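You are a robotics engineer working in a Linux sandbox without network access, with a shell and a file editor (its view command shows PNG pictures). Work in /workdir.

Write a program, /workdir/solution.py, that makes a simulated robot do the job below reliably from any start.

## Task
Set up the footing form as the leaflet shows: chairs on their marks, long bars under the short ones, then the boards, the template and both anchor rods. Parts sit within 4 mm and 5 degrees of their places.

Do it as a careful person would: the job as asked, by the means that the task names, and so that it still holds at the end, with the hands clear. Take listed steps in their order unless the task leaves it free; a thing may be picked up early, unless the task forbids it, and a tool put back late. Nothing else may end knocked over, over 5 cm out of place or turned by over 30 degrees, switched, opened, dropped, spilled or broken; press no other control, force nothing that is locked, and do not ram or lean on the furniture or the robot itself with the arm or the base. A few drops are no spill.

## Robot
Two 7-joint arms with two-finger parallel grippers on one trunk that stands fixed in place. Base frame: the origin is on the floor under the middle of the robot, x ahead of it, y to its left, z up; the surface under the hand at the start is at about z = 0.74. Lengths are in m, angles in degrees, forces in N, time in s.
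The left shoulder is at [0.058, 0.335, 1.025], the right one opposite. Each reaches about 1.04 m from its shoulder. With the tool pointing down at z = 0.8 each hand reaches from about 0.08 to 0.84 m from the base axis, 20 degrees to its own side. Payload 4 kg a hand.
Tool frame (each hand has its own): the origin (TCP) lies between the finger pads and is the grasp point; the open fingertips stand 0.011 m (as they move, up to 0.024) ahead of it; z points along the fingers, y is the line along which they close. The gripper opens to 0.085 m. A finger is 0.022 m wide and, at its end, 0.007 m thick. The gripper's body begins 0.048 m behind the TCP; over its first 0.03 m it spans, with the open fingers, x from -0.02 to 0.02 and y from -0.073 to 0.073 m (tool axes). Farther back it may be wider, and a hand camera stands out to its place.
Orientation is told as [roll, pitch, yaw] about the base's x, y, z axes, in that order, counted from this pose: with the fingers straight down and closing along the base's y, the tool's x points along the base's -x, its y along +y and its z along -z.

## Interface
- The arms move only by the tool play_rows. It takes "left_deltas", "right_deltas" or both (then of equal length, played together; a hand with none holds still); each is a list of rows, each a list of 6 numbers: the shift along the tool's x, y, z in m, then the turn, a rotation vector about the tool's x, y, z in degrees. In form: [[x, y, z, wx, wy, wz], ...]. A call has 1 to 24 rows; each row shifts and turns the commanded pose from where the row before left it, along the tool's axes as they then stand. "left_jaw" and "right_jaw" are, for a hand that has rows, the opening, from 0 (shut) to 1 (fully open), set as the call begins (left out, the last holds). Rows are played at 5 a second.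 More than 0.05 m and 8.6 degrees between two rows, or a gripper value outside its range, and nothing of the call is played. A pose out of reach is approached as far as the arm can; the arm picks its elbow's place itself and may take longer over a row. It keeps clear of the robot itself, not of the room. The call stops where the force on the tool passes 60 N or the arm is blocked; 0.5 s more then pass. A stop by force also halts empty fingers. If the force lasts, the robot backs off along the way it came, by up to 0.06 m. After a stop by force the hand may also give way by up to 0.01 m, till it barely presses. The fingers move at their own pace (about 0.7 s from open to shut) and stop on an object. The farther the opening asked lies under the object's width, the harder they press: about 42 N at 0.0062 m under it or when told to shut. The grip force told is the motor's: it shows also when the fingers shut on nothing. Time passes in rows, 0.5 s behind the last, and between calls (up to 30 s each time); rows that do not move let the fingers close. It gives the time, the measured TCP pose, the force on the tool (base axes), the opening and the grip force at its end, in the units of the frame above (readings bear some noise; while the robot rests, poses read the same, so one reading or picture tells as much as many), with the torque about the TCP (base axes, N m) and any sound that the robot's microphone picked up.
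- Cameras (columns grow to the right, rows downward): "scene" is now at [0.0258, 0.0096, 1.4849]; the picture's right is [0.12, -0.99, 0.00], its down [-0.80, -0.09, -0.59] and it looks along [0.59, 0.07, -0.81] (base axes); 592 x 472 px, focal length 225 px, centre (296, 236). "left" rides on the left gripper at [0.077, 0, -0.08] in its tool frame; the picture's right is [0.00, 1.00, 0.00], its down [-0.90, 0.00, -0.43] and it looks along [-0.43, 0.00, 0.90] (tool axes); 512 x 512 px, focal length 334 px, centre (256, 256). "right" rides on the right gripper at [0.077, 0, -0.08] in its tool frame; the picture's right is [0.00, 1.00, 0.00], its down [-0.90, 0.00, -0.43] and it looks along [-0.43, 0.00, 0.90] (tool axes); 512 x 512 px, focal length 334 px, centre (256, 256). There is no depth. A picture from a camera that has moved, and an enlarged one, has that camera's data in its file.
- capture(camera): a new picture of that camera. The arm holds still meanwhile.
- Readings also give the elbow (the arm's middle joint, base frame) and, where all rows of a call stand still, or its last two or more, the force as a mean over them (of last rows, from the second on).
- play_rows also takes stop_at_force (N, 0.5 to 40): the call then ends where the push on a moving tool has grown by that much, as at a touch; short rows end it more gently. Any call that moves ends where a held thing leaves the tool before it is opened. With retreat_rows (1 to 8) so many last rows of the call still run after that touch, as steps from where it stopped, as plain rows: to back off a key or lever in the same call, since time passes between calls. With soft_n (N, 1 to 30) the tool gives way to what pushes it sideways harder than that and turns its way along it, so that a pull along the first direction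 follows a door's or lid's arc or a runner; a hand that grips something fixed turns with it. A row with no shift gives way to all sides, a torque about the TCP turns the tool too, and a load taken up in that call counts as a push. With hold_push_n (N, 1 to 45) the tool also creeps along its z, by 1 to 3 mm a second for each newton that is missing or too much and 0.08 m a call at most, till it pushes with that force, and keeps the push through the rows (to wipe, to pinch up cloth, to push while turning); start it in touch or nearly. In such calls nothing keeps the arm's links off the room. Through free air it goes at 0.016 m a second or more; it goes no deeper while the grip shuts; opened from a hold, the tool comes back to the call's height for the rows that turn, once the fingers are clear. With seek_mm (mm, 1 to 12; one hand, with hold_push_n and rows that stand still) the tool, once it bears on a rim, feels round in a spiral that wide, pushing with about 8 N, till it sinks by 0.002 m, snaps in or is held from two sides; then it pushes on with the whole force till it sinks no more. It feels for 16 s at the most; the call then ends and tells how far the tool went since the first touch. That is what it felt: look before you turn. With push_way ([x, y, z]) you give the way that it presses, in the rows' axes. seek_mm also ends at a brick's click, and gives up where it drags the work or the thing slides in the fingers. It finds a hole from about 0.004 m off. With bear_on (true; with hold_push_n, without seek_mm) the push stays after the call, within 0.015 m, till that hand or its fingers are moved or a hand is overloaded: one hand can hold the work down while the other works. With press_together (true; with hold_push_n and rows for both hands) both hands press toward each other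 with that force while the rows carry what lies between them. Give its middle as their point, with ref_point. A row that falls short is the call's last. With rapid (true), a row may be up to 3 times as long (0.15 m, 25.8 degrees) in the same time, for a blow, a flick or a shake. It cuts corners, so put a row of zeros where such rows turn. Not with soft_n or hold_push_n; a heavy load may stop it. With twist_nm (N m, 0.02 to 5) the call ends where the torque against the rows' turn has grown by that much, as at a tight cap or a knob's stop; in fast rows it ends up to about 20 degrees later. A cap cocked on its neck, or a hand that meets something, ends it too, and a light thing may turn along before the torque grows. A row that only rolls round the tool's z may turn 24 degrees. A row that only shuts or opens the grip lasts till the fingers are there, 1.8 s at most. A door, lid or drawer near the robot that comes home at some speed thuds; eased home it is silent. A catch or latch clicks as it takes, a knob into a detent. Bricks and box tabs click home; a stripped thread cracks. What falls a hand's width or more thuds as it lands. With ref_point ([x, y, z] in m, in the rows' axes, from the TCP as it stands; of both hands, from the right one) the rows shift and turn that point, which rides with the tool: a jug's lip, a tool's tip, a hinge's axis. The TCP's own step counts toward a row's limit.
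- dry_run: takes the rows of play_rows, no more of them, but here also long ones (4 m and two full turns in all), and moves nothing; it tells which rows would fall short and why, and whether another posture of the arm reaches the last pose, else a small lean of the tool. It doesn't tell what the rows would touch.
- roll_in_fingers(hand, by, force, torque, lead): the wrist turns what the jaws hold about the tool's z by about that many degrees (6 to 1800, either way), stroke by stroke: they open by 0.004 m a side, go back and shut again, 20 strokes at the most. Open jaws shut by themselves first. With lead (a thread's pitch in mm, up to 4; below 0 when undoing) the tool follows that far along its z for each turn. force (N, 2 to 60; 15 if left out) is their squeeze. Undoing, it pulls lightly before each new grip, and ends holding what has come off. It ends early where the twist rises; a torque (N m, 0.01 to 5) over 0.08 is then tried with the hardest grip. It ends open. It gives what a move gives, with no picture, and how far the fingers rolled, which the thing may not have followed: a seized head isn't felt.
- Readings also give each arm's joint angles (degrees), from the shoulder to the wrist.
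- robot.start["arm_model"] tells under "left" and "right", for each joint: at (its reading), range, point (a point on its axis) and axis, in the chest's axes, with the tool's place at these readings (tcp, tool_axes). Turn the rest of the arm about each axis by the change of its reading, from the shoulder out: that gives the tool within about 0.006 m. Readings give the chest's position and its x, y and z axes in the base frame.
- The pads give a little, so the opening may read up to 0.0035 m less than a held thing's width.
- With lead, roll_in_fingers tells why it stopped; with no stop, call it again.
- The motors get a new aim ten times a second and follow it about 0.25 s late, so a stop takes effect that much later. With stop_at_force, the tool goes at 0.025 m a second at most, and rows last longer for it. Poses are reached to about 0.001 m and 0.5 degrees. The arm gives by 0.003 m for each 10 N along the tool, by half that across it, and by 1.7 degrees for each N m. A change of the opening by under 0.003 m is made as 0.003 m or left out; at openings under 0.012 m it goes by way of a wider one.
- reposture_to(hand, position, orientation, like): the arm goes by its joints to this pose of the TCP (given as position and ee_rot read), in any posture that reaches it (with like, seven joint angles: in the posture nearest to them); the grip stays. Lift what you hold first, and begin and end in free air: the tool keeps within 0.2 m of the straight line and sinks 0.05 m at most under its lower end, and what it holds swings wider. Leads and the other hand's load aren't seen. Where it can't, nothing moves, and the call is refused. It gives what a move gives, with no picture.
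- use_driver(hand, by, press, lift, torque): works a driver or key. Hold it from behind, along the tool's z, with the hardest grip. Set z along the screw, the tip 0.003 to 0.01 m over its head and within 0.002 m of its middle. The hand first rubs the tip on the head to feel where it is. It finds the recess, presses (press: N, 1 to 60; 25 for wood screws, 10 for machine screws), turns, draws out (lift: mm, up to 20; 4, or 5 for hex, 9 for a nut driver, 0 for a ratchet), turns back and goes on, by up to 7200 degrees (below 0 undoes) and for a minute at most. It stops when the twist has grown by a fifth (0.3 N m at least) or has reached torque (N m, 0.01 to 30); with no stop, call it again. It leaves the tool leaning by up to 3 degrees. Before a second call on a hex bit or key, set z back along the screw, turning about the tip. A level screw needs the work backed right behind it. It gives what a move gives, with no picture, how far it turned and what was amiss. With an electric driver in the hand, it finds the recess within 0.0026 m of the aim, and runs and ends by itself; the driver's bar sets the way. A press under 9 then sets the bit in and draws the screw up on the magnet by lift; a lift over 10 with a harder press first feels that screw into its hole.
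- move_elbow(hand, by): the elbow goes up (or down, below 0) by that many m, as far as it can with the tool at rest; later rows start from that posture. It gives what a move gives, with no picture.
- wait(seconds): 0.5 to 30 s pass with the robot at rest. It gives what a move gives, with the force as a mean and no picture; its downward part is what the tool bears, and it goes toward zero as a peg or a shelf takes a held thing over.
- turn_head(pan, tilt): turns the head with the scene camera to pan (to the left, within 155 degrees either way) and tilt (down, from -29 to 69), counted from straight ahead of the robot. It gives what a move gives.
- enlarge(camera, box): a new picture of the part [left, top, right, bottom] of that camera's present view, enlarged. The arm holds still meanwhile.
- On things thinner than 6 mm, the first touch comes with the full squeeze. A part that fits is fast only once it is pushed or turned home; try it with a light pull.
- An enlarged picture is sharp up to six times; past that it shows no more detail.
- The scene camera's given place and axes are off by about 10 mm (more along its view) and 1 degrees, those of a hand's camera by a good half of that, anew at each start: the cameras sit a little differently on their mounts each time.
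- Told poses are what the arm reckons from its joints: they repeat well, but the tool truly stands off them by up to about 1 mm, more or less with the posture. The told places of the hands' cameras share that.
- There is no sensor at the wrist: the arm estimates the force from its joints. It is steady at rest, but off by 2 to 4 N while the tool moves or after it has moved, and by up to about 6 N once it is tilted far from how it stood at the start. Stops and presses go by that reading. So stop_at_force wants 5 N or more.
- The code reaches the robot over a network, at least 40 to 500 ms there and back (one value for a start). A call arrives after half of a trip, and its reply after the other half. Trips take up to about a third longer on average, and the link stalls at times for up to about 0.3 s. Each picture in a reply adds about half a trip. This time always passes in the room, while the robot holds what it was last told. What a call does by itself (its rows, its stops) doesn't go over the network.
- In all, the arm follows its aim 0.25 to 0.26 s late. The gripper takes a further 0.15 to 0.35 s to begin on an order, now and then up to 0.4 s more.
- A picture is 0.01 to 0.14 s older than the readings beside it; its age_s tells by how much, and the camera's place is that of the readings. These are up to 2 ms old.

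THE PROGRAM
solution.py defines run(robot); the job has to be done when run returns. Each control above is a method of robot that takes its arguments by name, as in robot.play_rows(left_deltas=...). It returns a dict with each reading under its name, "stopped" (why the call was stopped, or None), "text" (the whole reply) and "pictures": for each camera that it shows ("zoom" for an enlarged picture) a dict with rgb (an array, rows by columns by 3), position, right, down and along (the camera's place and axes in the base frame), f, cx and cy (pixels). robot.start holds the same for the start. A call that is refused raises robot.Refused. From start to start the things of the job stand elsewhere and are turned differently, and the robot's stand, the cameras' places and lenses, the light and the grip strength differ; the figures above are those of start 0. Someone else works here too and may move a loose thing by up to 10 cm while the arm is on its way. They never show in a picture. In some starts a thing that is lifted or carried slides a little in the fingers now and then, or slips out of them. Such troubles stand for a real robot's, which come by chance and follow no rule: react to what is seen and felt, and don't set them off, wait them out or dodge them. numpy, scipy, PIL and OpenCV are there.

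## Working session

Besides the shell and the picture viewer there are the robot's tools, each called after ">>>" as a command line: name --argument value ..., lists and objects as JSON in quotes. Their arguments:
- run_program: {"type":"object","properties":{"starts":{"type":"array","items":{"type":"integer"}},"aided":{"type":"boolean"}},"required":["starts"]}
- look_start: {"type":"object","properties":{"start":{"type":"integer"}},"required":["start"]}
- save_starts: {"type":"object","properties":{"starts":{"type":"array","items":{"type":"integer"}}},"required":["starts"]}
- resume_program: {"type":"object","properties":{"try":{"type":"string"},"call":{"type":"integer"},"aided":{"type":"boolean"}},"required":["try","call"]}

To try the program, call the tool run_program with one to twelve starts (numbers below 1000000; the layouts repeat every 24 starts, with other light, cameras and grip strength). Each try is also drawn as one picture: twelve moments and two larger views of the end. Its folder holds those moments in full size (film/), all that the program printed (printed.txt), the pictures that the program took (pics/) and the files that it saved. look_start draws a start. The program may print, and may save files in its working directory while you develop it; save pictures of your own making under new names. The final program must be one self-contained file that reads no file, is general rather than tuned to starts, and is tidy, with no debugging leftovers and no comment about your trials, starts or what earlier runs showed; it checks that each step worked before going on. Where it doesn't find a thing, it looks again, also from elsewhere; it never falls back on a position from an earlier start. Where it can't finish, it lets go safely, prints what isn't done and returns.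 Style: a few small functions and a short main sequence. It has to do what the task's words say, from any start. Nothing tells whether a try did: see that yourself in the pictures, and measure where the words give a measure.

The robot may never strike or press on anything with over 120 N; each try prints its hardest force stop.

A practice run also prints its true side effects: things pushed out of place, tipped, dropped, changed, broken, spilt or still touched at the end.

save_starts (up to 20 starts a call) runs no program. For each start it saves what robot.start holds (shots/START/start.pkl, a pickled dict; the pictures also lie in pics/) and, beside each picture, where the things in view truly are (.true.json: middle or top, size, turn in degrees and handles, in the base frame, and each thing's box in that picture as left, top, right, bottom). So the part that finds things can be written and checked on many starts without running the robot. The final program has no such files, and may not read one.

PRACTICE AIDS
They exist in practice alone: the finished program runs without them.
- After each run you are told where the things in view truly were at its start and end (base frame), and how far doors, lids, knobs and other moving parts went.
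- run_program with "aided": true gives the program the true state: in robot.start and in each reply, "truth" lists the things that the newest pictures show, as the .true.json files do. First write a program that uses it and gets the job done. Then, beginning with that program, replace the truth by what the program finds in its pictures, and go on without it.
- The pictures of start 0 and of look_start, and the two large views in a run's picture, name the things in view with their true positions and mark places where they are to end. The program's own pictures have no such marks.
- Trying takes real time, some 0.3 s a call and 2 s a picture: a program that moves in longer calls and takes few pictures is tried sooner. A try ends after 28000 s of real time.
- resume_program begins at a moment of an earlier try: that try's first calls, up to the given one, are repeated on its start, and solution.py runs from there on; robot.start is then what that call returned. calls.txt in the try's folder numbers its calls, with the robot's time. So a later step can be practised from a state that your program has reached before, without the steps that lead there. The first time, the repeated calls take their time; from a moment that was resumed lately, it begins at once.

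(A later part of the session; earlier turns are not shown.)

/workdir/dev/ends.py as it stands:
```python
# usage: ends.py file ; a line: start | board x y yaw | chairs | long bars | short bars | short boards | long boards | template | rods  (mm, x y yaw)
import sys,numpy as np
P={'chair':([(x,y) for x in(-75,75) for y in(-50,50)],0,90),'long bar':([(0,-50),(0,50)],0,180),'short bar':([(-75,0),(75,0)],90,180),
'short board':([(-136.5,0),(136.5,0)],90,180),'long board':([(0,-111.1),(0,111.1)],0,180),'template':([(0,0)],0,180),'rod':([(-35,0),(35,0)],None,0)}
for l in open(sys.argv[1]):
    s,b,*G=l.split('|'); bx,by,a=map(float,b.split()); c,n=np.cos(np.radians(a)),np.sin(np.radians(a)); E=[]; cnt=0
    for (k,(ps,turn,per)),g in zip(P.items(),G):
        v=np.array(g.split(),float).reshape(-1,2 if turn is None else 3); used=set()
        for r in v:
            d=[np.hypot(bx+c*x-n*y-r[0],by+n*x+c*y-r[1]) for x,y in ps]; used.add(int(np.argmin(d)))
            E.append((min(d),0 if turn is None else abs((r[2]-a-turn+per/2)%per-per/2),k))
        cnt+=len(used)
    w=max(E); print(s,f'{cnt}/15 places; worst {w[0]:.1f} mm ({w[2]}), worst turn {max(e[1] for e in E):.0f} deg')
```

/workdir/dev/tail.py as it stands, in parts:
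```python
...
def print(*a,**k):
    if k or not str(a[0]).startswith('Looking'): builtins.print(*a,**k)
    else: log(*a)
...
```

View /tmp/crop.jpg

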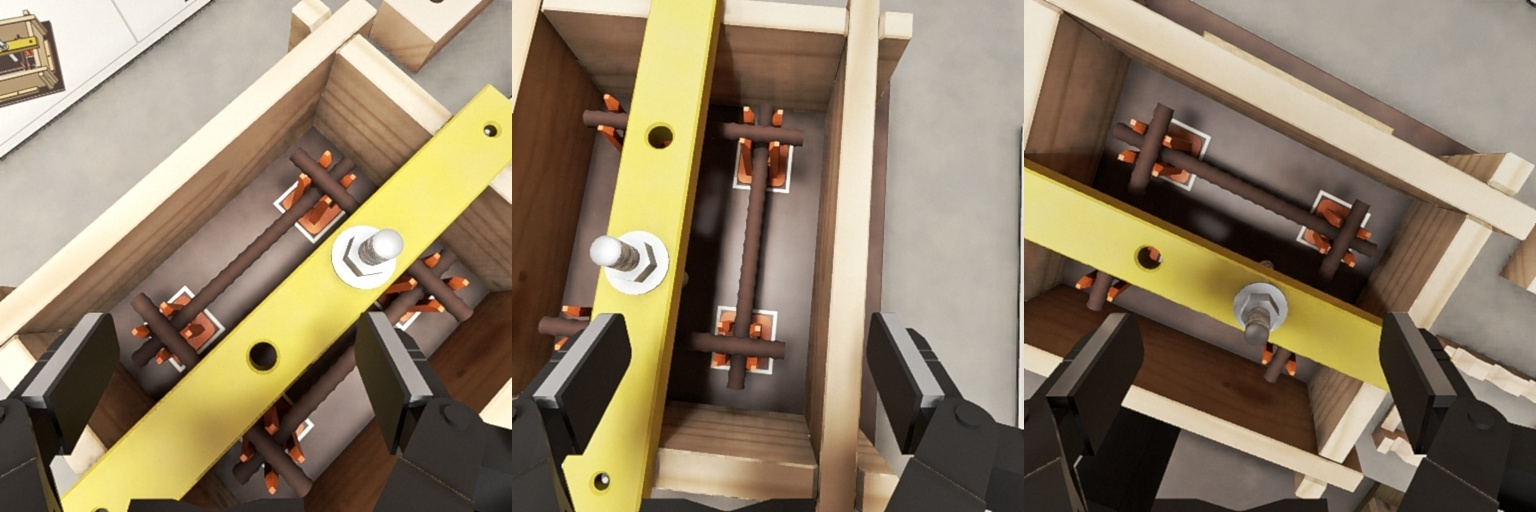

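>>> run_program --starts '[180,181,182,183,184,185,186,187,188,189,190,191]' --aided false

```text
start 180: the program ran to its end; ended at 983 s after 688 calls; force stops 0; side effects: none; picture: runs/028_start180/film.png
truly, at the start (base frame, m): casting board middle [0.621, 0.11, 0.753], turned -89.0 degrees; bar chair middle [0.457, -0.315, 0.77], turned -75.0 degrees; bar chair middle [0.484, -0.404, 0.77], turned -16.0 degrees; bar chair middle [0.696, -0.432, 0.77], turned 78.0 degrees; bar chair middle [0.701, -0.34, 0.77], turned 162.0 degrees; long rebar middle [0.579, -0.134, 0.759], turned 10.0 degrees; long rebar middle [0.593, -0.216, 0.759], turned 10.0 degrees; short rebar middle [0.87, -0.146, 0.746], turned 58.0 degrees; short rebar middle [0.6, -0.258, 0.759], turned 10.0 degrees; short form board middle [0.636, 0.336, 0.792], turned 0.0 degrees; short form board middle [0.649, 0.386, 0.792], turned 5.0 degrees; long form board middle [0.726, 0.438, 0.784], turned 0.0 degrees; long form board middle [0.646, 0.482, 0.784], turned 2.0 degrees; anchor template middle [0.777, 0.562, 0.749], turned -177.0 degrees; anchor rod middle [0.637, -0.453, 0.754], turned -51.0 degrees; anchor rod middle [0.564, -0.391, 0.753], turned 71.0 degrees
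truly, at the end (base frame, m): casting board middle [0.621, 0.11, 0.753], turned -89.0 degrees; bar chair middle [0.67, 0.186, 0.782], turned 0.0 degrees; bar chair middle [0.572, 0.035, 0.782], turned 0.0 degrees; bar chair middle [0.571, 0.185, 0.782], turned 90.0 degrees; bar chair middle [0.671, 0.036, 0.782], turned -180.0 degrees; long rebar middle [0.571, 0.111, 0.788], turned 90.0 degrees; long rebar middle [0.671, 0.111, 0.788], turned 90.0 degrees; short rebar middle [0.622, 0.185, 0.801], turned 1.0 degrees; short rebar middle [0.623, 0.036, 0.801], turned 1.0 degrees; short form board middle [0.62, 0.246, 0.804], turned 1.0 degrees; short form board middle [0.623, -0.027, 0.804], turned 1.0 degrees; long form board middle [0.733, 0.111, 0.796], turned -89.0 degrees; long form board middle [0.51, 0.109, 0.796], turned -89.0 degrees; anchor template middle [0.622, 0.11, 0.85], turned 91.0 degrees; anchor rod middle [0.622, 0.144, 0.837], turned -22.0 degrees; anchor rod middle [0.623, 0.075, 0.837], turned 33.0 degrees
Looking again: the right arm did not get there
The form is set up.

start 181: the program ran to its end; ended at 844 s after 607 calls; force stops 0; side effects: none; picture: runs/028_start181/film.png
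truly, at the start (base frame, m): casting board middle [0.627, 0.042, 0.753], turned -89.0 degrees; bar chair middle [0.466, -0.36, 0.77], turned 62.0 degrees; bar chair middle [0.746, -0.352, 0.77], turned 68.0 degrees; bar chair middle [0.466, -0.426, 0.77], turned -180.0 degrees; bar chair middle [0.888, -0.316, 0.77], turned -31.0 degrees; long rebar middle [0.585, -0.182, 0.759], turned 0.0 degrees; long rebar middle [0.585, -0.266, 0.759], turned 0.0 degrees; short rebar middle [0.662, -0.467, 0.746], turned -149.0 degrees; short rebar middle [0.585, -0.308, 0.759], turned 0.0 degrees; short form board middle [0.649, 0.275, 0.792], turned -8.0 degrees; short form board middle [0.64, 0.33, 0.792], turned 0.0 degrees; long form board middle [0.675, 0.37, 0.784], turned -2.0 degrees; long form board middle [0.728, 0.432, 0.784], turned -1.0 degrees; anchor template middle [0.664, 0.574, 0.749], turned 25.0 degrees; anchor rod middle [0.532, -0.368, 0.755], turned -41.0 degrees; anchor rod middle [0.83, 0.014, 0.753], turned 175.0 degrees
truly, at the end (base frame, m): casting board middle [0.627, 0.042, 0.753], turned -89.0 degrees; bar chair middle [0.676, 0.117, 0.782], turned 91.0 degrees; bar chair middle [0.677, -0.032, 0.782], turned 90.0 degrees; bar chair middle [0.577, -0.034, 0.782], turned -179.0 degrees; bar chair middle [0.577, 0.117, 0.782], turned 0.0 degrees; long rebar middle [0.576, 0.042, 0.788], turned 90.0 degrees; long rebar middle [0.676, 0.043, 0.788], turned 91.0 degrees; short rebar middle [0.628, -0.033, 0.801], turned -179.0 degrees; short rebar middle [0.626, 0.117, 0.801], turned 0.0 degrees; short form board middle [0.628, -0.095, 0.804], turned 1.0 degrees; short form board middle [0.625, 0.178, 0.805], turned 1.0 degrees; long form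 board middle [0.516, 0.04, 0.797], turned -89.0 degrees; long form board middle [0.737, 0.043, 0.796], turned -90.0 degrees; anchor template middle [0.627, 0.042, 0.851], turned -89.0 degrees; anchor rod middle [0.627, 0.007, 0.838], turned 32.0 degrees; anchor rod middle [0.627, 0.078, 0.838], turned 133.0 degrees
The form is set up.

start 182: the program ran to its end; ended at 991 s after 640 calls; force stops 0; side effects: none; picture: runs/028_start182/film.png
truly, at the start (base frame, m): casting board middle [0.695, -0.023, 0.753], turned 180.0 degrees; bar chair middle [0.715, -0.548, 0.77], turned 102.0 degrees; bar chair middle [0.65, -0.479, 0.77], turned -97.0 degrees; bar chair middle [0.666, -0.612, 0.77], turned 98.0 degrees; long rebar middle [0.603, -0.271, 0.759], turned 8.0 degrees; long rebar middle [0.615, -0.354, 0.759], turned 8.0 degrees; short rebar middle [0.609, -0.312, 0.759], turned 8.0 degrees; short rebar middle [0.542, -0.539, 0.746], turned -45.0 degrees; short form board middle [0.733, 0.168, 0.792], turned 1.0 degrees; short form board middle [0.713, 0.234, 0.792], turned 3.0 degrees; long form board middle [0.68, 0.28, 0.784], turned 0.0 degrees; long form board middle [0.714, 0.328, 0.784], turned -3.0 degrees; anchor template middle [0.71, 0.424, 0.749], turned 11.0 degrees; anchor rod middle [0.74, -0.4, 0.753], turned -178.0 degrees; anchor rod middle [0.888, -0.348, 0.753], turned 146.0 degrees; bar rest middle [0.612, -0.333, 0.751], turned -82.0 degrees
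truly, at the end (base frame, m): casting board middle [0.695, -0.023, 0.753], turned 180.0 degrees; bar chair middle [0.771, -0.072, 0.782], turned 90.0 degrees; bar chair middle [0.621, 0.028, 0.782], turned -91.0 degrees; bar chair middle [0.77, 0.027, 0.782], turned 0.0 degrees; bar chair middle [0.619, -0.072, 0.782], turned 89.0 degrees; long rebar middle [0.695, -0.072, 0.788], turned 0.0 degrees; long rebar middle [0.696, 0.028, 0.788], turned -1.0 degrees; short rebar middle [0.77, -0.023, 0.801], turned 90.0 degrees; short rebar middle [0.62, -0.023, 0.801], turned 89.0 degrees; short form board middle [0.831, -0.024, 0.804], turned 89.0 degrees; short form board middle [0.558, -0.023, 0.804], turned -91.0 degrees; long form board middle [0.696, 0.087, 0.796], turned 0.0 degrees; long form board middle [0.693, -0.135, 0.796], turned 0.0 degrees; anchor template middle [0.694, -0.023, 0.85], turned 0.0 degrees; anchor rod middle [0.659, -0.023, 0.837], turned 41.0 degrees; anchor rod middle [0.729, -0.023, 0.837], turned 163.0 degrees
Looking again: the short bar is not where it should be
The form is set up.

start 183: the program ran to its end; ended at 925 s after 602 calls; force stops 0; side effects: none; picture: runs/028_start183/film.png
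truly, at the start (base frame, m): casting board middle [0.667, 0.104, 0.753], turned -86.0 degrees; bar chair middle [0.637, -0.337, 0.77], turned -27.0 degrees; bar chair middle [0.549, -0.36, 0.77], turned 87.0 degrees; bar chair middle [0.635, -0.453, 0.77], turned -146.0 degrees; bar chair middle [0.748, -0.349, 0.77], turned 79.0 degrees; long rebar middle [0.456, -0.215, 0.746], turned -88.0 degrees; long rebar middle [0.694, -0.402, 0.746], turned 93.0 degrees; short rebar middle [0.569, -0.184, 0.759], turned -3.0 degrees; short rebar middle [0.565, -0.268, 0.759], turned -3.0 degrees; short form board middle [0.646, 0.34, 0.792], turned -2.0 degrees; short form board middle [0.64, 0.38, 0.792], turned 0.0 degrees; long form board middle [0.745, 0.431, 0.784], turned 2.0 degrees; long form board middle [0.704, 0.485, 0.784], turned 4.0 degrees; anchor template middle [0.691, 0.662, 0.749], turned 37.0 degrees; anchor rod middle [0.812, -0.254, 0.753], turned 91.0 degrees; anchor rod middle [0.822, -0.2, 0.753], turned 57.0 degrees
truly, at the end (base frame, m): casting board middle [0.667, 0.104, 0.753], turned -86.0 degrees; bar chair middle [0.623, 0.026, 0.782], turned 4.0 degrees; bar chair middle [0.612, 0.176, 0.782], turned 94.0 degrees; bar chair middle [0.711, 0.183, 0.782], turned -86.0 degrees; bar chair middle [0.722, 0.033, 0.782], turned 94.0 degrees; long rebar middle [0.718, 0.109, 0.788], turned -86.0 degrees; long rebar middle [0.617, 0.101, 0.788], turned -86.0 degrees; short rebar middle [0.673, 0.029, 0.801], turned 4.0 degrees; short rebar middle [0.663, 0.179, 0.801], turned 4.0 degrees; short form board middle [0.678, -0.032, 0.804], turned 4.0 degrees; short form board middle [0.658, 0.24, 0.804], turned 4.0 degrees; long form board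 middle [0.557, 0.096, 0.796], turned -86.0 degrees; long form board middle [0.778, 0.112, 0.796], turned -86.0 degrees; anchor template middle [0.669, 0.104, 0.85], turned -86.0 degrees; anchor rod middle [0.672, 0.068, 0.837], turned -6.0 degrees; anchor rod middle [0.667, 0.138, 0.837], turned -161.0 degrees
The form is set up.

start 184: the program ran to its end; ended at 1408 s after 808 calls; force stops 0; side effects: none; picture: runs/028_start184/film.png
truly, at the start (base frame, m): casting board middle [0.636, 0.053, 0.753], turned -86.0 degrees; bar chair middle [0.764, -0.484, 0.77], turned -164.0 degrees; bar chair middle [0.911, -0.405, 0.77], turned 17.0 degrees; bar chair middle [0.551, -0.432, 0.77], turned -166.0 degrees; bar chair middle [0.63, -0.467, 0.77], turned 148.0 degrees; long rebar middle [0.567, -0.188, 0.759], turned -7.0 degrees; long rebar middle [0.557, -0.272, 0.759], turned -7.0 degrees; short rebar middle [0.675, -0.391, 0.746], turned -10.0 degrees; short rebar middle [0.552, -0.313, 0.759], turned -7.0 degrees; short form board middle [0.632, 0.289, 0.792], turned -3.0 degrees; short form board middle [0.629, 0.333, 0.792], turned -1.0 degrees; long form board middle [0.756, 0.376, 0.784], turned 2.0 degrees; long form board middle [0.64, 0.43, 0.784], turned 0.0 degrees; anchor template middle [0.678, 0.589, 0.749], turned 34.0 degrees; anchor rod middle [0.82, -0.387, 0.753], turned -116.0 degrees; anchor rod middle [0.833, -0.45, 0.753], turned 96.0 degrees
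truly, at the end (base frame, m): casting board middle [0.636, 0.053, 0.753], turned -86.0 degrees; bar chair middle [0.679, 0.132, 0.782], turned -177.0 degrees; bar chair middle [0.58, 0.124, 0.782], turned 4.0 degrees; bar chair middle [0.591, -0.025, 0.782], turned -176.0 degrees; bar chair middle [0.691, -0.017, 0.782], turned -176.0 degrees; long rebar middle [0.585, 0.05, 0.788], turned 94.0 degrees; long rebar middle [0.684, 0.057, 0.788], turned 95.0 degrees; short rebar middle [0.642, -0.022, 0.801], turned 4.0 degrees; short rebar middle [0.631, 0.128, 0.801], turned 4.0 degrees; short form board middle [0.646, -0.083, 0.804], turned 4.0 degrees; short form board middle [0.626, 0.19, 0.804], turned 5.0 degrees; long form board middle [0.747, 0.062, 0.796], turned -86.0 degrees; long form board middle [0.525, 0.045, 0.796], turned -86.0 degrees; anchor template middle [0.636, 0.053, 0.85], turned -86.0 degrees; anchor rod middle [0.639, 0.017, 0.837], turned -150.0 degrees; anchor rod middle [0.634, 0.088, 0.837], turned -153.0 degrees
Looking again: the left arm did not get there
Looking again: the template is not where it should be
Looking again: the right arm did not get there
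The form is set up.

start 185: the program ran to its end; ended at 914 s after 624 calls; force stops 0; side effects: none; picture: runs/028_start185/film.png
truly, at the start (base frame, m): casting board middle [0.658, 0.097, 0.753], turned -91.0 degrees; bar chair middle [0.851, -0.342, 0.77], turned -17.0 degrees; bar chair middle [0.484, -0.366, 0.77], turned -95.0 degrees; bar chair middle [0.65, -0.343, 0.77], turned -13.0 degrees; bar chair middle [0.733, -0.381, 0.77], turned 134.0 degrees; long rebar middle [0.585, -0.132, 0.759], turned 0.0 degrees; long rebar middle [0.585, -0.216, 0.759], turned 0.0 degrees; short rebar middle [0.585, -0.174, 0.759], turned 0.0 degrees; short rebar middle [0.62, -0.442, 0.746], turned 6.0 degrees; short form board middle [0.683, 0.327, 0.792], turned 7.0 degrees; short form board middle [0.64, 0.38, 0.792], turned 0.0 degrees; long form board middle [0.622, 0.433, 0.784], turned 2.0 degrees; long form board middle [0.624, 0.489, 0.784], turned -1.0 degrees; anchor template middle [0.639, 0.588, 0.749], turned -7.0 degrees; anchor rod middle [0.83, -0.238, 0.753], turned -174.0 degrees; anchor rod middle [0.759, -0.279, 0.753], turned 91.0 degrees
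truly, at the end (base frame, m): casting board middle [0.658, 0.097, 0.753], turned -91.0 degrees; bar chair middle [0.706, 0.022, 0.782], turned -2.0 degrees; bar chair middle [0.712, 0.171, 0.782], turned -2.0 degrees; bar chair middle [0.606, 0.024, 0.782], turned -1.0 degrees; bar chair middle [0.61, 0.173, 0.782], turned 179.0 degrees; long rebar middle [0.608, 0.099, 0.788], turned 89.0 degrees; long rebar middle [0.708, 0.097, 0.788], turned -92.0 degrees; short rebar middle [0.661, 0.172, 0.801], turned -2.0 degrees; short rebar middle [0.657, 0.023, 0.801], turned -1.0 degrees; short form board middle [0.655, -0.04, 0.804], turned -2.0 degrees; short form board middle [0.66, 0.233, 0.804], turned -2.0 degrees; long form board middle [0.547, 0.099, 0.796], turned -91.0 degrees; long form board middle [0.769, 0.093, 0.796], turned -91.0 degrees; anchor template middle [0.658, 0.096, 0.85], turned -91.0 degrees; anchor rod middle [0.658, 0.061, 0.837], turned 20.0 degrees; anchor rod middle [0.659, 0.131, 0.837], turned -25.0 degrees
The form is set up.

start 186: the program ran to its end; ended at 931 s after 725 calls; force stops 0; side effects: none; picture: runs/028_start186/film.png
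truly, at the start (base frame, m): casting board middle [0.639, -0.045, 0.753], turned -95.0 degrees; bar chair middle [0.731, -0.509, 0.77], turned -36.0 degrees; bar chair middle [0.54, -0.53, 0.77], turned -166.0 degrees; bar chair middle [0.934, -0.369, 0.77], turned 147.0 degrees; bar chair middle [0.834, -0.352, 0.77], turned -84.0 degrees; long rebar middle [0.591, -0.287, 0.759], turned 1.0 degrees; long rebar middle [0.593, -0.371, 0.759], turned 1.0 degrees; short rebar middle [0.592, -0.329, 0.759], turned 1.0 degrees; short rebar middle [0.471, -0.518, 0.746], turned 91.0 degrees; short form board middle [0.627, 0.187, 0.792], turned -2.0 degrees; short form board middle [0.619, 0.24, 0.792], turned 1.0 degrees; long form board middle [0.668, 0.294, 0.784], turned 0.0 degrees; long form board middle [0.64, 0.33, 0.784], turned 0.0 degrees; anchor template middle [0.679, 0.44, 0.749], turned 172.0 degrees; anchor rod middle [0.641, -0.532, 0.753], turned 98.0 degrees; anchor rod middle [0.696, -0.583, 0.753], turned -123.0 degrees
truly, at the end (base frame, m): casting board middle [0.639, -0.045, 0.753], turned -95.0 degrees; bar chair middle [0.682, -0.124, 0.782], turned -5.0 degrees; bar chair middle [0.596, 0.035, 0.782], turned 174.0 degrees; bar chair middle [0.583, -0.115, 0.782], turned 175.0 degrees; bar chair middle [0.696, 0.025, 0.782], turned -95.0 degrees; long rebar middle [0.59, -0.04, 0.788], turned 85.0 degrees; long rebar middle [0.69, -0.049, 0.788], turned 85.0 degrees; short rebar middle [0.647, 0.029, 0.801], turned -6.0 degrees; short rebar middle [0.633, -0.12, 0.801], turned 175.0 degrees; short form board middle [0.627, -0.182, 0.804], turned -5.0 degrees; short form board middle [0.651, 0.091, 0.804], turned -5.0 degrees; long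 form board middle [0.529, -0.036, 0.796], turned -95.0 degrees; long form board middle [0.75, -0.056, 0.796], turned -95.0 degrees; anchor template middle [0.639, -0.045, 0.85], turned 85.0 degrees; anchor rod middle [0.637, -0.079, 0.837], turned -162.0 degrees; anchor rod middle [0.642, -0.01, 0.837], turned 49.0 degrees
Looking again: the chair does not show in the fingers
Looking again: the chair is not where it should be
The form is set up.

start 187: the program ran to its end; ended at 919 s after 637 calls; force stops 0; side effects: none; picture: runs/028_start187/film.png
truly, at the start (base frame, m): casting board middle [0.646, 0.096, 0.753], turned -91.0 degrees; bar chair middle [0.501, -0.446, 0.77], turned -141.0 degrees; bar chair middle [0.698, -0.452, 0.77], turned -172.0 degrees; bar chair middle [0.765, -0.321, 0.77], turned -117.0 degrees; bar chair middle [0.919, -0.298, 0.77], turned 152.0 degrees; long rebar middle [0.571, -0.158, 0.759], turned 5.0 degrees; long rebar middle [0.578, -0.242, 0.759], turned 5.0 degrees; short rebar middle [0.575, -0.2, 0.759], turned 5.0 degrees; short rebar middle [0.582, -0.284, 0.759], turned 5.0 degrees; short form board middle [0.645, 0.332, 0.792], turned 1.0 degrees; short form board middle [0.659, 0.373, 0.792], turned 0.0 degrees; long form board middle [0.659, 0.429, 0.784], turned -4.0 degrees; long form board middle [0.64, 0.48, 0.784], turned 0.0 degrees; anchor template middle [0.756, 0.591, 0.749], turned 156.0 degrees; anchor rod middle [0.857, -0.151, 0.753], turned -76.0 degrees; anchor rod middle [0.629, -0.436, 0.753], turned -127.0 degrees
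truly, at the end (base frame, m): casting board middle [0.646, 0.096, 0.753], turned -91.0 degrees; bar chair middle [0.598, 0.173, 0.782], turned 178.0 degrees; bar chair middle [0.696, 0.17, 0.782], turned 179.0 degrees; bar chair middle [0.692, 0.02, 0.782], turned -91.0 degrees; bar chair middle [0.593, 0.022, 0.782], turned 179.0 degrees; long rebar middle [0.595, 0.098, 0.788], turned 88.0 degrees; long rebar middle [0.694, 0.096, 0.788], turned 89.0 degrees; short rebar middle [0.649, 0.171, 0.801], turned -1.0 degrees; short rebar middle [0.644, 0.021, 0.801], turned -1.0 degrees; short form board middle [0.649, 0.233, 0.804], turned -1.0 degrees; short form board middle [0.642, -0.041, 0.804], turned -1.0 degrees; long form board middle [0.757, 0.093, 0.796], turned -91.0 degrees; long form board middle [0.534, 0.099, 0.796], turned -91.0 degrees; anchor template middle [0.646, 0.096, 0.85], turned 88.0 degrees; anchor rod middle [0.645, 0.062, 0.837], turned -124.0 degrees; anchor rod middle [0.648, 0.131, 0.837], turned -3.0 degrees
The form is set up.

start 188: the program ran to its end; ended at 833 s after 571 calls; force stops 0; side effects: none; picture: runs/028_start188/film.png
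truly, at the start (base frame, m): casting board middle [0.654, -0.011, 0.753], turned 5.0 degrees; bar chair middle [0.603, -0.508, 0.77], turned -141.0 degrees; bar chair middle [0.793, -0.553, 0.77], turned -104.0 degrees; bar chair middle [0.584, -0.44, 0.77], turned -11.0 degrees; bar chair middle [0.513, -0.47, 0.77], turned -164.0 degrees; long rebar middle [0.575, -0.241, 0.759], turned 7.0 degrees; long rebar middle [0.586, -0.325, 0.759], turned 7.0 degrees; short rebar middle [0.862, -0.427, 0.746], turned 120.0 degrees; short rebar middle [0.591, -0.366, 0.759], turned 7.0 degrees; short form board middle [0.665, 0.201, 0.792], turned -1.0 degrees; short form board middle [0.614, 0.286, 0.792], turned 3.0 degrees; long form board middle [0.661, 0.342, 0.784], turned 1.0 degrees; long form board middle [0.629, 0.38, 0.784], turned 0.0 degrees; anchor template middle [0.636, 0.503, 0.749], turned 154.0 degrees; anchor rod middle [0.911, -0.227, 0.753], turned 40.0 degrees; anchor rod middle [0.667, -0.496, 0.753], turned -147.0 degrees
truly, at the end (base frame, m): casting board middle [0.654, -0.011, 0.753], turned 5.0 degrees; bar chair middle [0.584, -0.067, 0.782], turned -86.0 degrees; bar chair middle [0.724, 0.046, 0.782], turned -85.0 degrees; bar chair middle [0.733, -0.054, 0.782], turned 5.0 degrees; bar chair middle [0.575, 0.033, 0.782], turned -175.0 degrees; long rebar middle [0.65, 0.04, 0.788], turned 5.0 degrees; long rebar middle [0.659, -0.061, 0.788], turned 5.0 degrees; short rebar middle [0.579, -0.017, 0.801], turned -85.0 degrees; short rebar middle [0.729, -0.004, 0.801], turned 95.0 degrees; short form board middle [0.79, 0.001, 0.804], turned -85.0 degrees; short form board middle [0.518, -0.023, 0.804], turned -85.0 degrees;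 long form board middle [0.645, 0.1, 0.796], turned 5.0 degrees; long form board middle [0.664, -0.121, 0.796], turned 5.0 degrees; anchor template middle [0.655, -0.011, 0.85], turned -175.0 degrees; anchor rod middle [0.62, -0.014, 0.837], turned 163.0 degrees; anchor rod middle [0.689, -0.008, 0.837], turned 150.0 degrees
The form is set up.

start 189: the program ran to its end; ended at 1210 s after 785 calls; force stops 0; side effects: none; picture: runs/028_start189/film.png
truly, at the start (base frame, m): casting board middle [0.628, 0.049, 0.753], turned -92.0 degrees; bar chair middle [0.53, -0.437, 0.77], turned 88.0 degrees; bar chair middle [0.557, -0.378, 0.77], turned -84.0 degrees; bar chair middle [0.729, -0.372, 0.77], turned -108.0 degrees; bar chair middle [0.915, -0.278, 0.77], turned 30.0 degrees; long rebar middle [0.57, -0.187, 0.759], turned 0.0 degrees; long rebar middle [0.768, -0.427, 0.746], turned -3.0 degrees; short rebar middle [0.57, -0.229, 0.759], turned 0.0 degrees; short rebar middle [0.57, -0.313, 0.759], turned 0.0 degrees; short form board middle [0.631, 0.291, 0.792], turned 2.0 degrees; short form board middle [0.63, 0.342, 0.792], turned 3.0 degrees; long form board middle [0.651, 0.388, 0.784], turned 1.0 degrees; long form board middle [0.64, 0.43, 0.784], turned 0.0 degrees; anchor template middle [0.683, 0.52, 0.749], turned 176.0 degrees; anchor rod middle [0.586, -0.454, 0.753], turned 27.0 degrees; anchor rod middle [0.813, -0.223, 0.753], turned 175.0 degrees
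truly, at the end (base frame, m): casting board middle [0.628, 0.049, 0.753], turned -92.0 degrees; bar chair middle [0.581, 0.126, 0.782], turned 88.0 degrees; bar chair middle [0.675, -0.027, 0.782], turned -2.0 degrees; bar chair middle [0.681, 0.123, 0.782], turned -92.0 degrees; bar chair middle [0.576, -0.024, 0.782], turned -2.0 degrees; long rebar middle [0.578, 0.051, 0.788], turned 88.0 degrees; long rebar middle [0.678, 0.047, 0.788], turned 88.0 degrees; short rebar middle [0.63, 0.124, 0.801], turned -2.0 degrees; short rebar middle [0.627, -0.025, 0.801], turned -2.0 degrees; short form board middle [0.633, 0.185, 0.804], turned -1.0 degrees; short form board middle [0.624, -0.087, 0.804], turned -2.0 degrees; long form board middle [0.517, 0.052, 0.796], turned -92.0 degrees; long form board middle [0.739, 0.046, 0.796], turned -92.0 degrees; anchor template middle [0.628, 0.049, 0.85], turned 88.0 degrees; anchor rod middle [0.629, 0.085, 0.837], turned 165.0 degrees; anchor rod middle [0.627, 0.015, 0.837], turned 35.0 degrees
Looking again: the short board did not come up
Looking again: the long bar is not where it should be
The form is set up.

start 190: the program ran to its end; ended at 1295 s after 838 calls; force stops 1, the hardest at 60 N; side effects: none; picture: runs/028_start190/film.png
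truly, at the start (base frame, m): casting board middle [0.648, 0.046, 0.753], turned 0.0 degrees; bar chair middle [0.593, -0.458, 0.77], turned -70.0 degrees; bar chair middle [0.801, -0.215, 0.77], turned 73.0 degrees; bar chair middle [0.513, -0.431, 0.77], turned -50.0 degrees; bar chair middle [0.844, -0.435, 0.77], turned -53.0 degrees; long rebar middle [0.58, -0.173, 0.759], turned -3.0 degrees; long rebar middle [0.576, -0.257, 0.759], turned -3.0 degrees; short rebar middle [0.438, -0.168, 0.746], turned 89.0 degrees; short rebar middle [0.574, -0.299, 0.759], turned -3.0 degrees; short form board middle [0.606, 0.272, 0.792], turned -3.0 degrees; short form board middle [0.652, 0.326, 0.792], turned 1.0 degrees; long form board middle [0.651, 0.376, 0.784], turned -2.0 degrees; long form board middle [0.643, 0.434, 0.784], turned -5.0 degrees; anchor template middle [0.625, 0.595, 0.749], turned -171.0 degrees; anchor rod middle [0.703, -0.433, 0.753], turned -2.0 degrees; anchor rod middle [0.778, -0.286, 0.753], turned 5.0 degrees
truly, at the end (base frame, m): casting board middle [0.648, 0.046, 0.753], turned 0.0 degrees; bar chair middle [0.723, -0.004, 0.782], turned -90.0 degrees; bar chair middle [0.724, 0.096, 0.782], turned 89.0 degrees; bar chair middle [0.574, 0.096, 0.782], turned 0.0 degrees; bar chair middle [0.573, -0.004, 0.782], turned -90.0 degrees; long rebar middle [0.648, -0.003, 0.788], turned 0.0 degrees; long rebar middle [0.65, 0.096, 0.788], turned 0.0 degrees; short rebar middle [0.723, 0.045, 0.801], turned 90.0 degrees; short rebar middle [0.574, 0.047, 0.801], turned 90.0 degrees; short form board middle [0.785, 0.045, 0.804], turned -90.0 degrees; short form board middle [0.512, 0.046, 0.804], turned -90.0 degrees; long form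 board middle [0.649, 0.156, 0.796], turned 0.0 degrees; long form board middle [0.648, -0.066, 0.796], turned 180.0 degrees; anchor template middle [0.649, 0.046, 0.85], turned 180.0 degrees; anchor rod middle [0.614, 0.047, 0.837], turned -161.0 degrees; anchor rod middle [0.684, 0.045, 0.837], turned -163.0 degrees
Looking again: the left arm did not get there
Looking again: the left arm did not get there
Looking again: the short bar is not where it should be
The form is set up.

start 191: the program ran to its end; ended at 1404 s after 986 calls; force stops 0; side effects: none; picture: runs/028_start191/film.png
truly, at the start (base frame, m): casting board middle [0.626, 0.061, 0.753], turned -88.0 degrees; bar chair middle [0.909, -0.322, 0.77], turned 27.0 degrees; bar chair middle [0.581, -0.419, 0.77], turned 19.0 degrees; bar chair middle [0.755, -0.352, 0.77], turned -165.0 degrees; bar chair middle [0.777, -0.45, 0.77], turned 4.0 degrees; long rebar middle [0.594, -0.188, 0.759], turned 3.0 degrees; long rebar middle [0.598, -0.272, 0.759], turned 3.0 degrees; short rebar middle [0.596, -0.23, 0.759], turned 3.0 degrees; short rebar middle [0.6, -0.314, 0.759], turned 3.0 degrees; short form board middle [0.587, 0.283, 0.792], turned -1.0 degrees; short form board middle [0.695, 0.336, 0.792], turned -1.0 degrees; long form board middle [0.623, 0.392, 0.784], turned -1.0 degrees; long form board middle [0.64, 0.43, 0.784], turned 0.0 degrees; anchor template middle [0.698, 0.517, 0.749], turned -174.0 degrees; anchor rod middle [0.816, -0.246, 0.753], turned 177.0 degrees; anchor rod middle [0.821, -0.153, 0.753], turned 69.0 degrees
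truly, at the end (base frame, m): casting board middle [0.626, 0.061, 0.753], turned -88.0 degrees; bar chair middle [0.572, 0.134, 0.782], turned 2.0 degrees; bar chair middle [0.578, -0.015, 0.782], turned 2.0 degrees; bar chair middle [0.672, 0.139, 0.782], turned -178.0 degrees; bar chair middle [0.677, -0.012, 0.782], turned 2.0 degrees; long rebar middle [0.575, 0.06, 0.788], turned 92.0 degrees; long rebar middle [0.675, 0.063, 0.788], turned 92.0 degrees; short rebar middle [0.628, -0.014, 0.801], turned 2.0 degrees; short rebar middle [0.623, 0.137, 0.801], turned 3.0 degrees; short form board middle [0.621, 0.198, 0.804], turned 2.0 degrees; short form board middle [0.63, -0.075, 0.804], turned 2.0 degrees; long form board middle [0.515, 0.058, 0.796], turned -88.0 degrees; long form board middle [0.736, 0.066, 0.796], turned -88.0 degrees; anchor template middle [0.625, 0.062, 0.85], turned 92.0 degrees; anchor rod middle [0.626, 0.027, 0.837], turned 39.0 degrees; anchor rod middle [0.624, 0.096, 0.837], turned 135.0 degrees
Looking again: the chair seems to have been pushed from its place
The form is set up.
```

```bash
cd /workdir && cat > dev/ends028.txt <<'E'
180|621 110 -89|670 186 0 572 35 0 571 185 90 671 36 -180|571 111 90 671 111 90|622 185 1 623 36 1|620 246 1 623 -27 1|733 111 -89 510 109 -89|622 110 91|622 144 623 75
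181|627 42 -89|676 117 91 677 -32 90 577 -34 -179 577 117 0|576 42 90 676 43 91|628 -33 -179 626 117 0|628 -95 1 625 178 1|516 40 -89 737 43 -90|627 42 -89|627 7 627 78
182|695 -23 180|771 -72 90 621 28 -91 770 27 0 619 -72 89|695 -72 0 696 28 -1|770 -23 90 620 -23 89|831 -24 89 558 -23 -91|696 87 0 693 -135 0|694 -23 0|659 -23 729 -23
183|667 104 -86|623 26 4 612 176 94 711 183 -86 722 33 94|718 109 -86 617 101 -86|673 29 4 663 179 4|678 -32 4 658 240 4|557 96 -86 778 112 -86|669 104 -86|672 68 667 138
184|636 53 -86|679 132 -177 580 124 4 591 -25 -176 691 -17 -176|585 50 94 684 57 95|642 -22 4 631 128 4|646 -83 4 626 190 5|747 62 -86 525 45 -86|636 53 -86|639 17 634 88
185|658 97 -91|706 22 -2 712 171 -2 606 24 -1 610 173 179|608 99 89 708 97 -92|661 172 -2 657 23 -1|655 -40 -2 660 233 -2|547 99 -91 769 93 -91|658 96 -91|658 61 659 131
186|639 -45 -95|682 -124 -5 596 35 174 583 -115 175 696 25 -95|590 -40 85 690 -49 85|647 29 -6 633 -120 175|627 -182 -5 651 91 -5|529 -36 -95 750 -56 -95|639 -45 85|637 -79 642 -10
187|646 96 -91|598 173 178 696 170 179 692 20 -91 593 22 179|595 98 88 694 96 89|649 171 -1 644 21 -1|649 233 -1 642 -41 -1|757 93 -91 534 99 -91|646 96 88|645 62 648 131
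188|654 -11 5|584 -67 -86 724 46 -85 733 -54 5 575 33 -175|650 40 5 659 -61 5|579 -17 -85 729 -4 95|790 1 -85 518 -23 -85|645 100 5 664 -121 5|655 -11 -175|620 -14 689 -8
189|628 49 -92|581 126 88 675 -27 -2 681 123 -92 576 -24 -2|578 51 88 678 47 88|630 124 -2 627 -25 -2|633 185 -1 624 -87 -2|517 52 -92 739 46 -92|628 49 88|629 85 627 15
190|648 46 0|723 -4 -90 724 96 89 574 96 0 573 -4 -90|648 -3 0 650 96 0|723 45 90 574 47 90|785 45 -90 512 46 -90|649 156 0 648 -66 180|649 46 180|614 47 684 45
191|626 61 -88|572 134 2 578 -15 2 672 139 -178 677 -12 2|575 60 92 675 63 92|628 -14 2 623 137 3|621 198 2 630 -75 2|515 58 -88 736 66 -88|625 62 92|626 27 624 96
E
python3 dev/ends.py dev/ends028.txt; ls runs/028_start190 runs/028_start190/film; python3 - <<'E'
import re
L=[l.split() for l in open('/workdir/runs/028_start190/calls.txt')]
print(set(len(l) for l in L))
ab={'play_rows':'p','capture':'C','enlarge':'E','dry_run':'d','reposture_to':'R','wait':'w','turn_head':'H'}
for i in range(0,len(L),50): print(L[i][0],L[i][1],''.join(ab.get(l[3],'?') for l in L[i:i+50]))
E
```

```text
180 15/15 places; worst 2.3 mm (short bar), worst turn 1 deg
181 15/15 places; worst 1.6 mm (chair), worst turn 1 deg
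182 15/15 places; worst 2.2 mm (long board), worst turn 1 deg
183 15/15 places; worst 2.8 mm (rod), worst turn 0 deg
184 15/15 places; worst 1.9 mm (long bar), worst turn 1 deg
185 15/15 places; worst 2.7 mm (chair), worst turn 1 deg
186 15/15 places; worst 1.6 mm (short bar), worst turn 1 deg
187 15/15 places; worst 2.7 mm (chair), worst turn 1 deg
188 15/15 places; worst 1.2 mm (long bar), worst turn 1 deg
189 15/15 places; worst 1.9 mm (short bar), worst turn 1 deg
190 15/15 places; worst 2.0 mm (long bar), worst turn 1 deg
191 15/15 places; worst 1.9 mm (chair), worst turn 1 deg
runs/028_start190:
calls.txt
film
film.png
pics
printed.txt
solution.py

runs/028_start190/film:
00_0s.png
01_49s.png
02_83s.png
03_148s.png
04_209s.png
05_320s.png
06_446s.png
07_645s.png
08_756s.png
09_936s.png
10_1098s.png
11_1295s.png
{4}
1 1.1 HRRCEEEppCppCppCppCppCppppCppCppCpppCppCppCpCppCpC
51 92.2 pCpppppCpCpCpCpCppCpppEEEdppCdppCdpppppppppCEppppp
101 169.9 ppCEdppCdppCdpppppppppCEppppppppCEdppCdpCdpppppppp
151 229.2 pCEpppppppCEdppCdppCdppppppppppCEpppppppCEdppCdppC
201 285.0 dpppppppppCEpppppppCEdppCdpCdpppppppppCEpppppppCEp
251 352.6 pdppCdppCdppppppppCEpppppppCEppdppCdppCdpppppppppC
301 420.1 EpppppppCEdppCdpCdpppppppppppCppppppdppCdppCdppppp
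351 486.8 pppppCEpCEppppppppCEdppCdpCdpppppppppCEpCEpppppppp
401 549.0 CEdppCdppCdppppppppCEpCEpppwppppppCEdppCdpCdpppppp
451 605.1 ppppppppCpCppCpCppCppCpppppCpCppCpCpCppCppCpppEEEp
501 679.9 pCppCppCppdppCdppCdppppppppCppppdpppCdppCdpppppppp
551 769.2 ppCEpCEpppwppppppCEdppCdppCdppppppppppppppCppCpCpC
601 832.2 ppCpCpppppCppCpCpCpCppCpppCpppEEEppCppCppCppppCppC
651 933.5 ppCppppCppCppCppdppCdpCdppppppppppCEpppppppCEppdpp
701 1037.0 CdpCdppppppppppCEpCEppppppppCEdppCdppCdppppppppppC
751 1107.5 EppppppppCEpppppppCppCppCppCpCppCpppppCppCpCppCppC
801 1177.5 ppCppCpppEEEppCppCppCpppppCppCppCppppp
```

View /workdir/runs/028_start190/film.png

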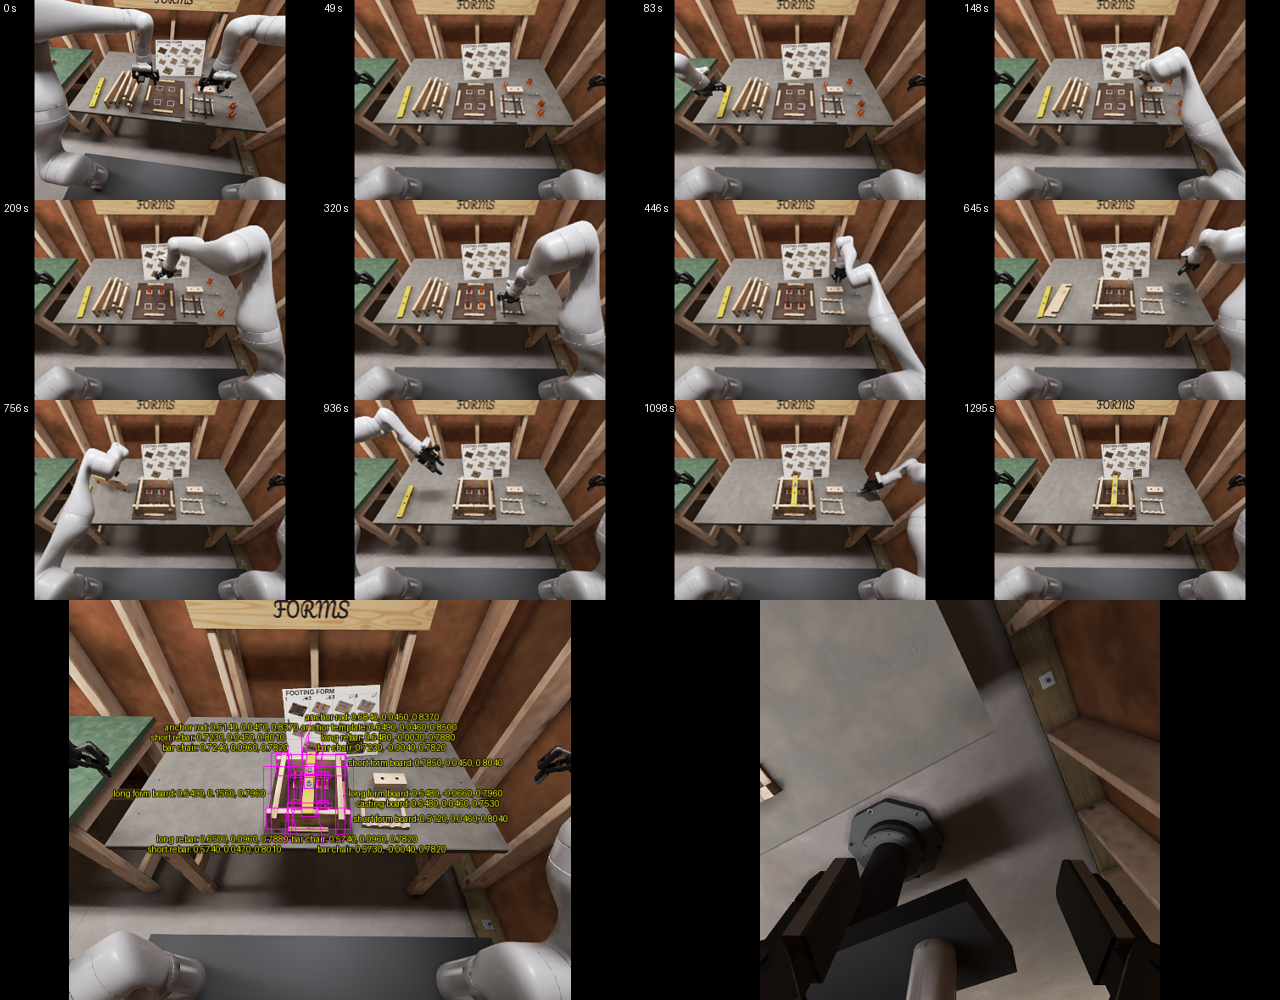

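```bash
cd /workdir && cmp solution.py sol_027.py && echo same && wc -l solution.py && python -m pyflakes solution.py; ls runs | tail -30; ls runs/028_start190; cat runs/028_start190/printed.txt
```

```text
same
2320 solution.py
026_start150
026_start151
026_start152
026_start153
026_start154
026_start155
027_start168
027_start169
027_start170
027_start171
027_start172
027_start173
027_start174
027_start175
027_start176
027_start177
027_start178
027_start179
028_start180
028_start181
028_start182
028_start183
028_start184
028_start185
028_start186
028_start187
028_start188
028_start189
028_start190
028_start191
calls.txt
film
film.png
pics
printed.txt
solution.py
Looking again: the left arm did not get there
Looking again: the left arm did not get there
Looking again: the short bar is not where it should be
The form is set up.
python3.13: No module named pyflakes
```

```bash
cd /workdir && sed -n '435,460p;570,600p' runs/028_start190/calls.txt | cut -c1-260; grep -n -i "force\|stop" runs/028_start190/calls.txt | cut -c1-200 | head -20
```

```text
435 589.5 s capture
436 589.6 s enlarge
437 590.4 s dry_run
438 592.2 s play_rows
439 593.4 s play_rows
440 593.5 s capture
441 593.7 s dry_run
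442 594.5 s play_rows
443 594.6 s capture
444 594.9 s dry_run
445 596.6 s play_rows
446 597.4 s play_rows
447 600.5 s play_rows
448 601.9 s play_rows
449 603.1 s play_rows
450 603.9 s play_rows
451 605.1 s play_rows
452 606.7 s play_rows
453 607.7 s play_rows
454 610.5 s play_rows
455 612.8 s play_rows
456 613.8 s play_rows
457 616.2 s play_rows
458 617.4 s play_rows
459 617.5 s capture
460 619.4 s play_rows
570 790.9 s dry_run
571 795.2 s play_rows
572 797.2 s play_rows
573 797.3 s capture
574 797.5 s dry_run
575 798.3 s play_rows
576 799.3 s play_rows
577 799.4 s capture
578 799.6 s dry_run
579 801.1 s play_rows
580 802.0 s play_rows
581 804.4 s play_rows
582 806.3 s play_rows
583 807.5 s play_rows
584 808.2 s play_rows
585 809.0 s play_rows
586 810.2 s play_rows
587 812.7 s play_rows
588 814.3 s play_rows
589 815.9 s play_rows
590 816.9 s play_rows
591 819.9 s play_rows
592 821.8 s play_rows
593 821.9 s capture
594 824.5 s play_rows
595 826.1 s play_rows
596 826.2 s capture
597 827.6 s play_rows
598 827.7 s capture
599 829.9 s play_rows
600 830.0 s capture
```

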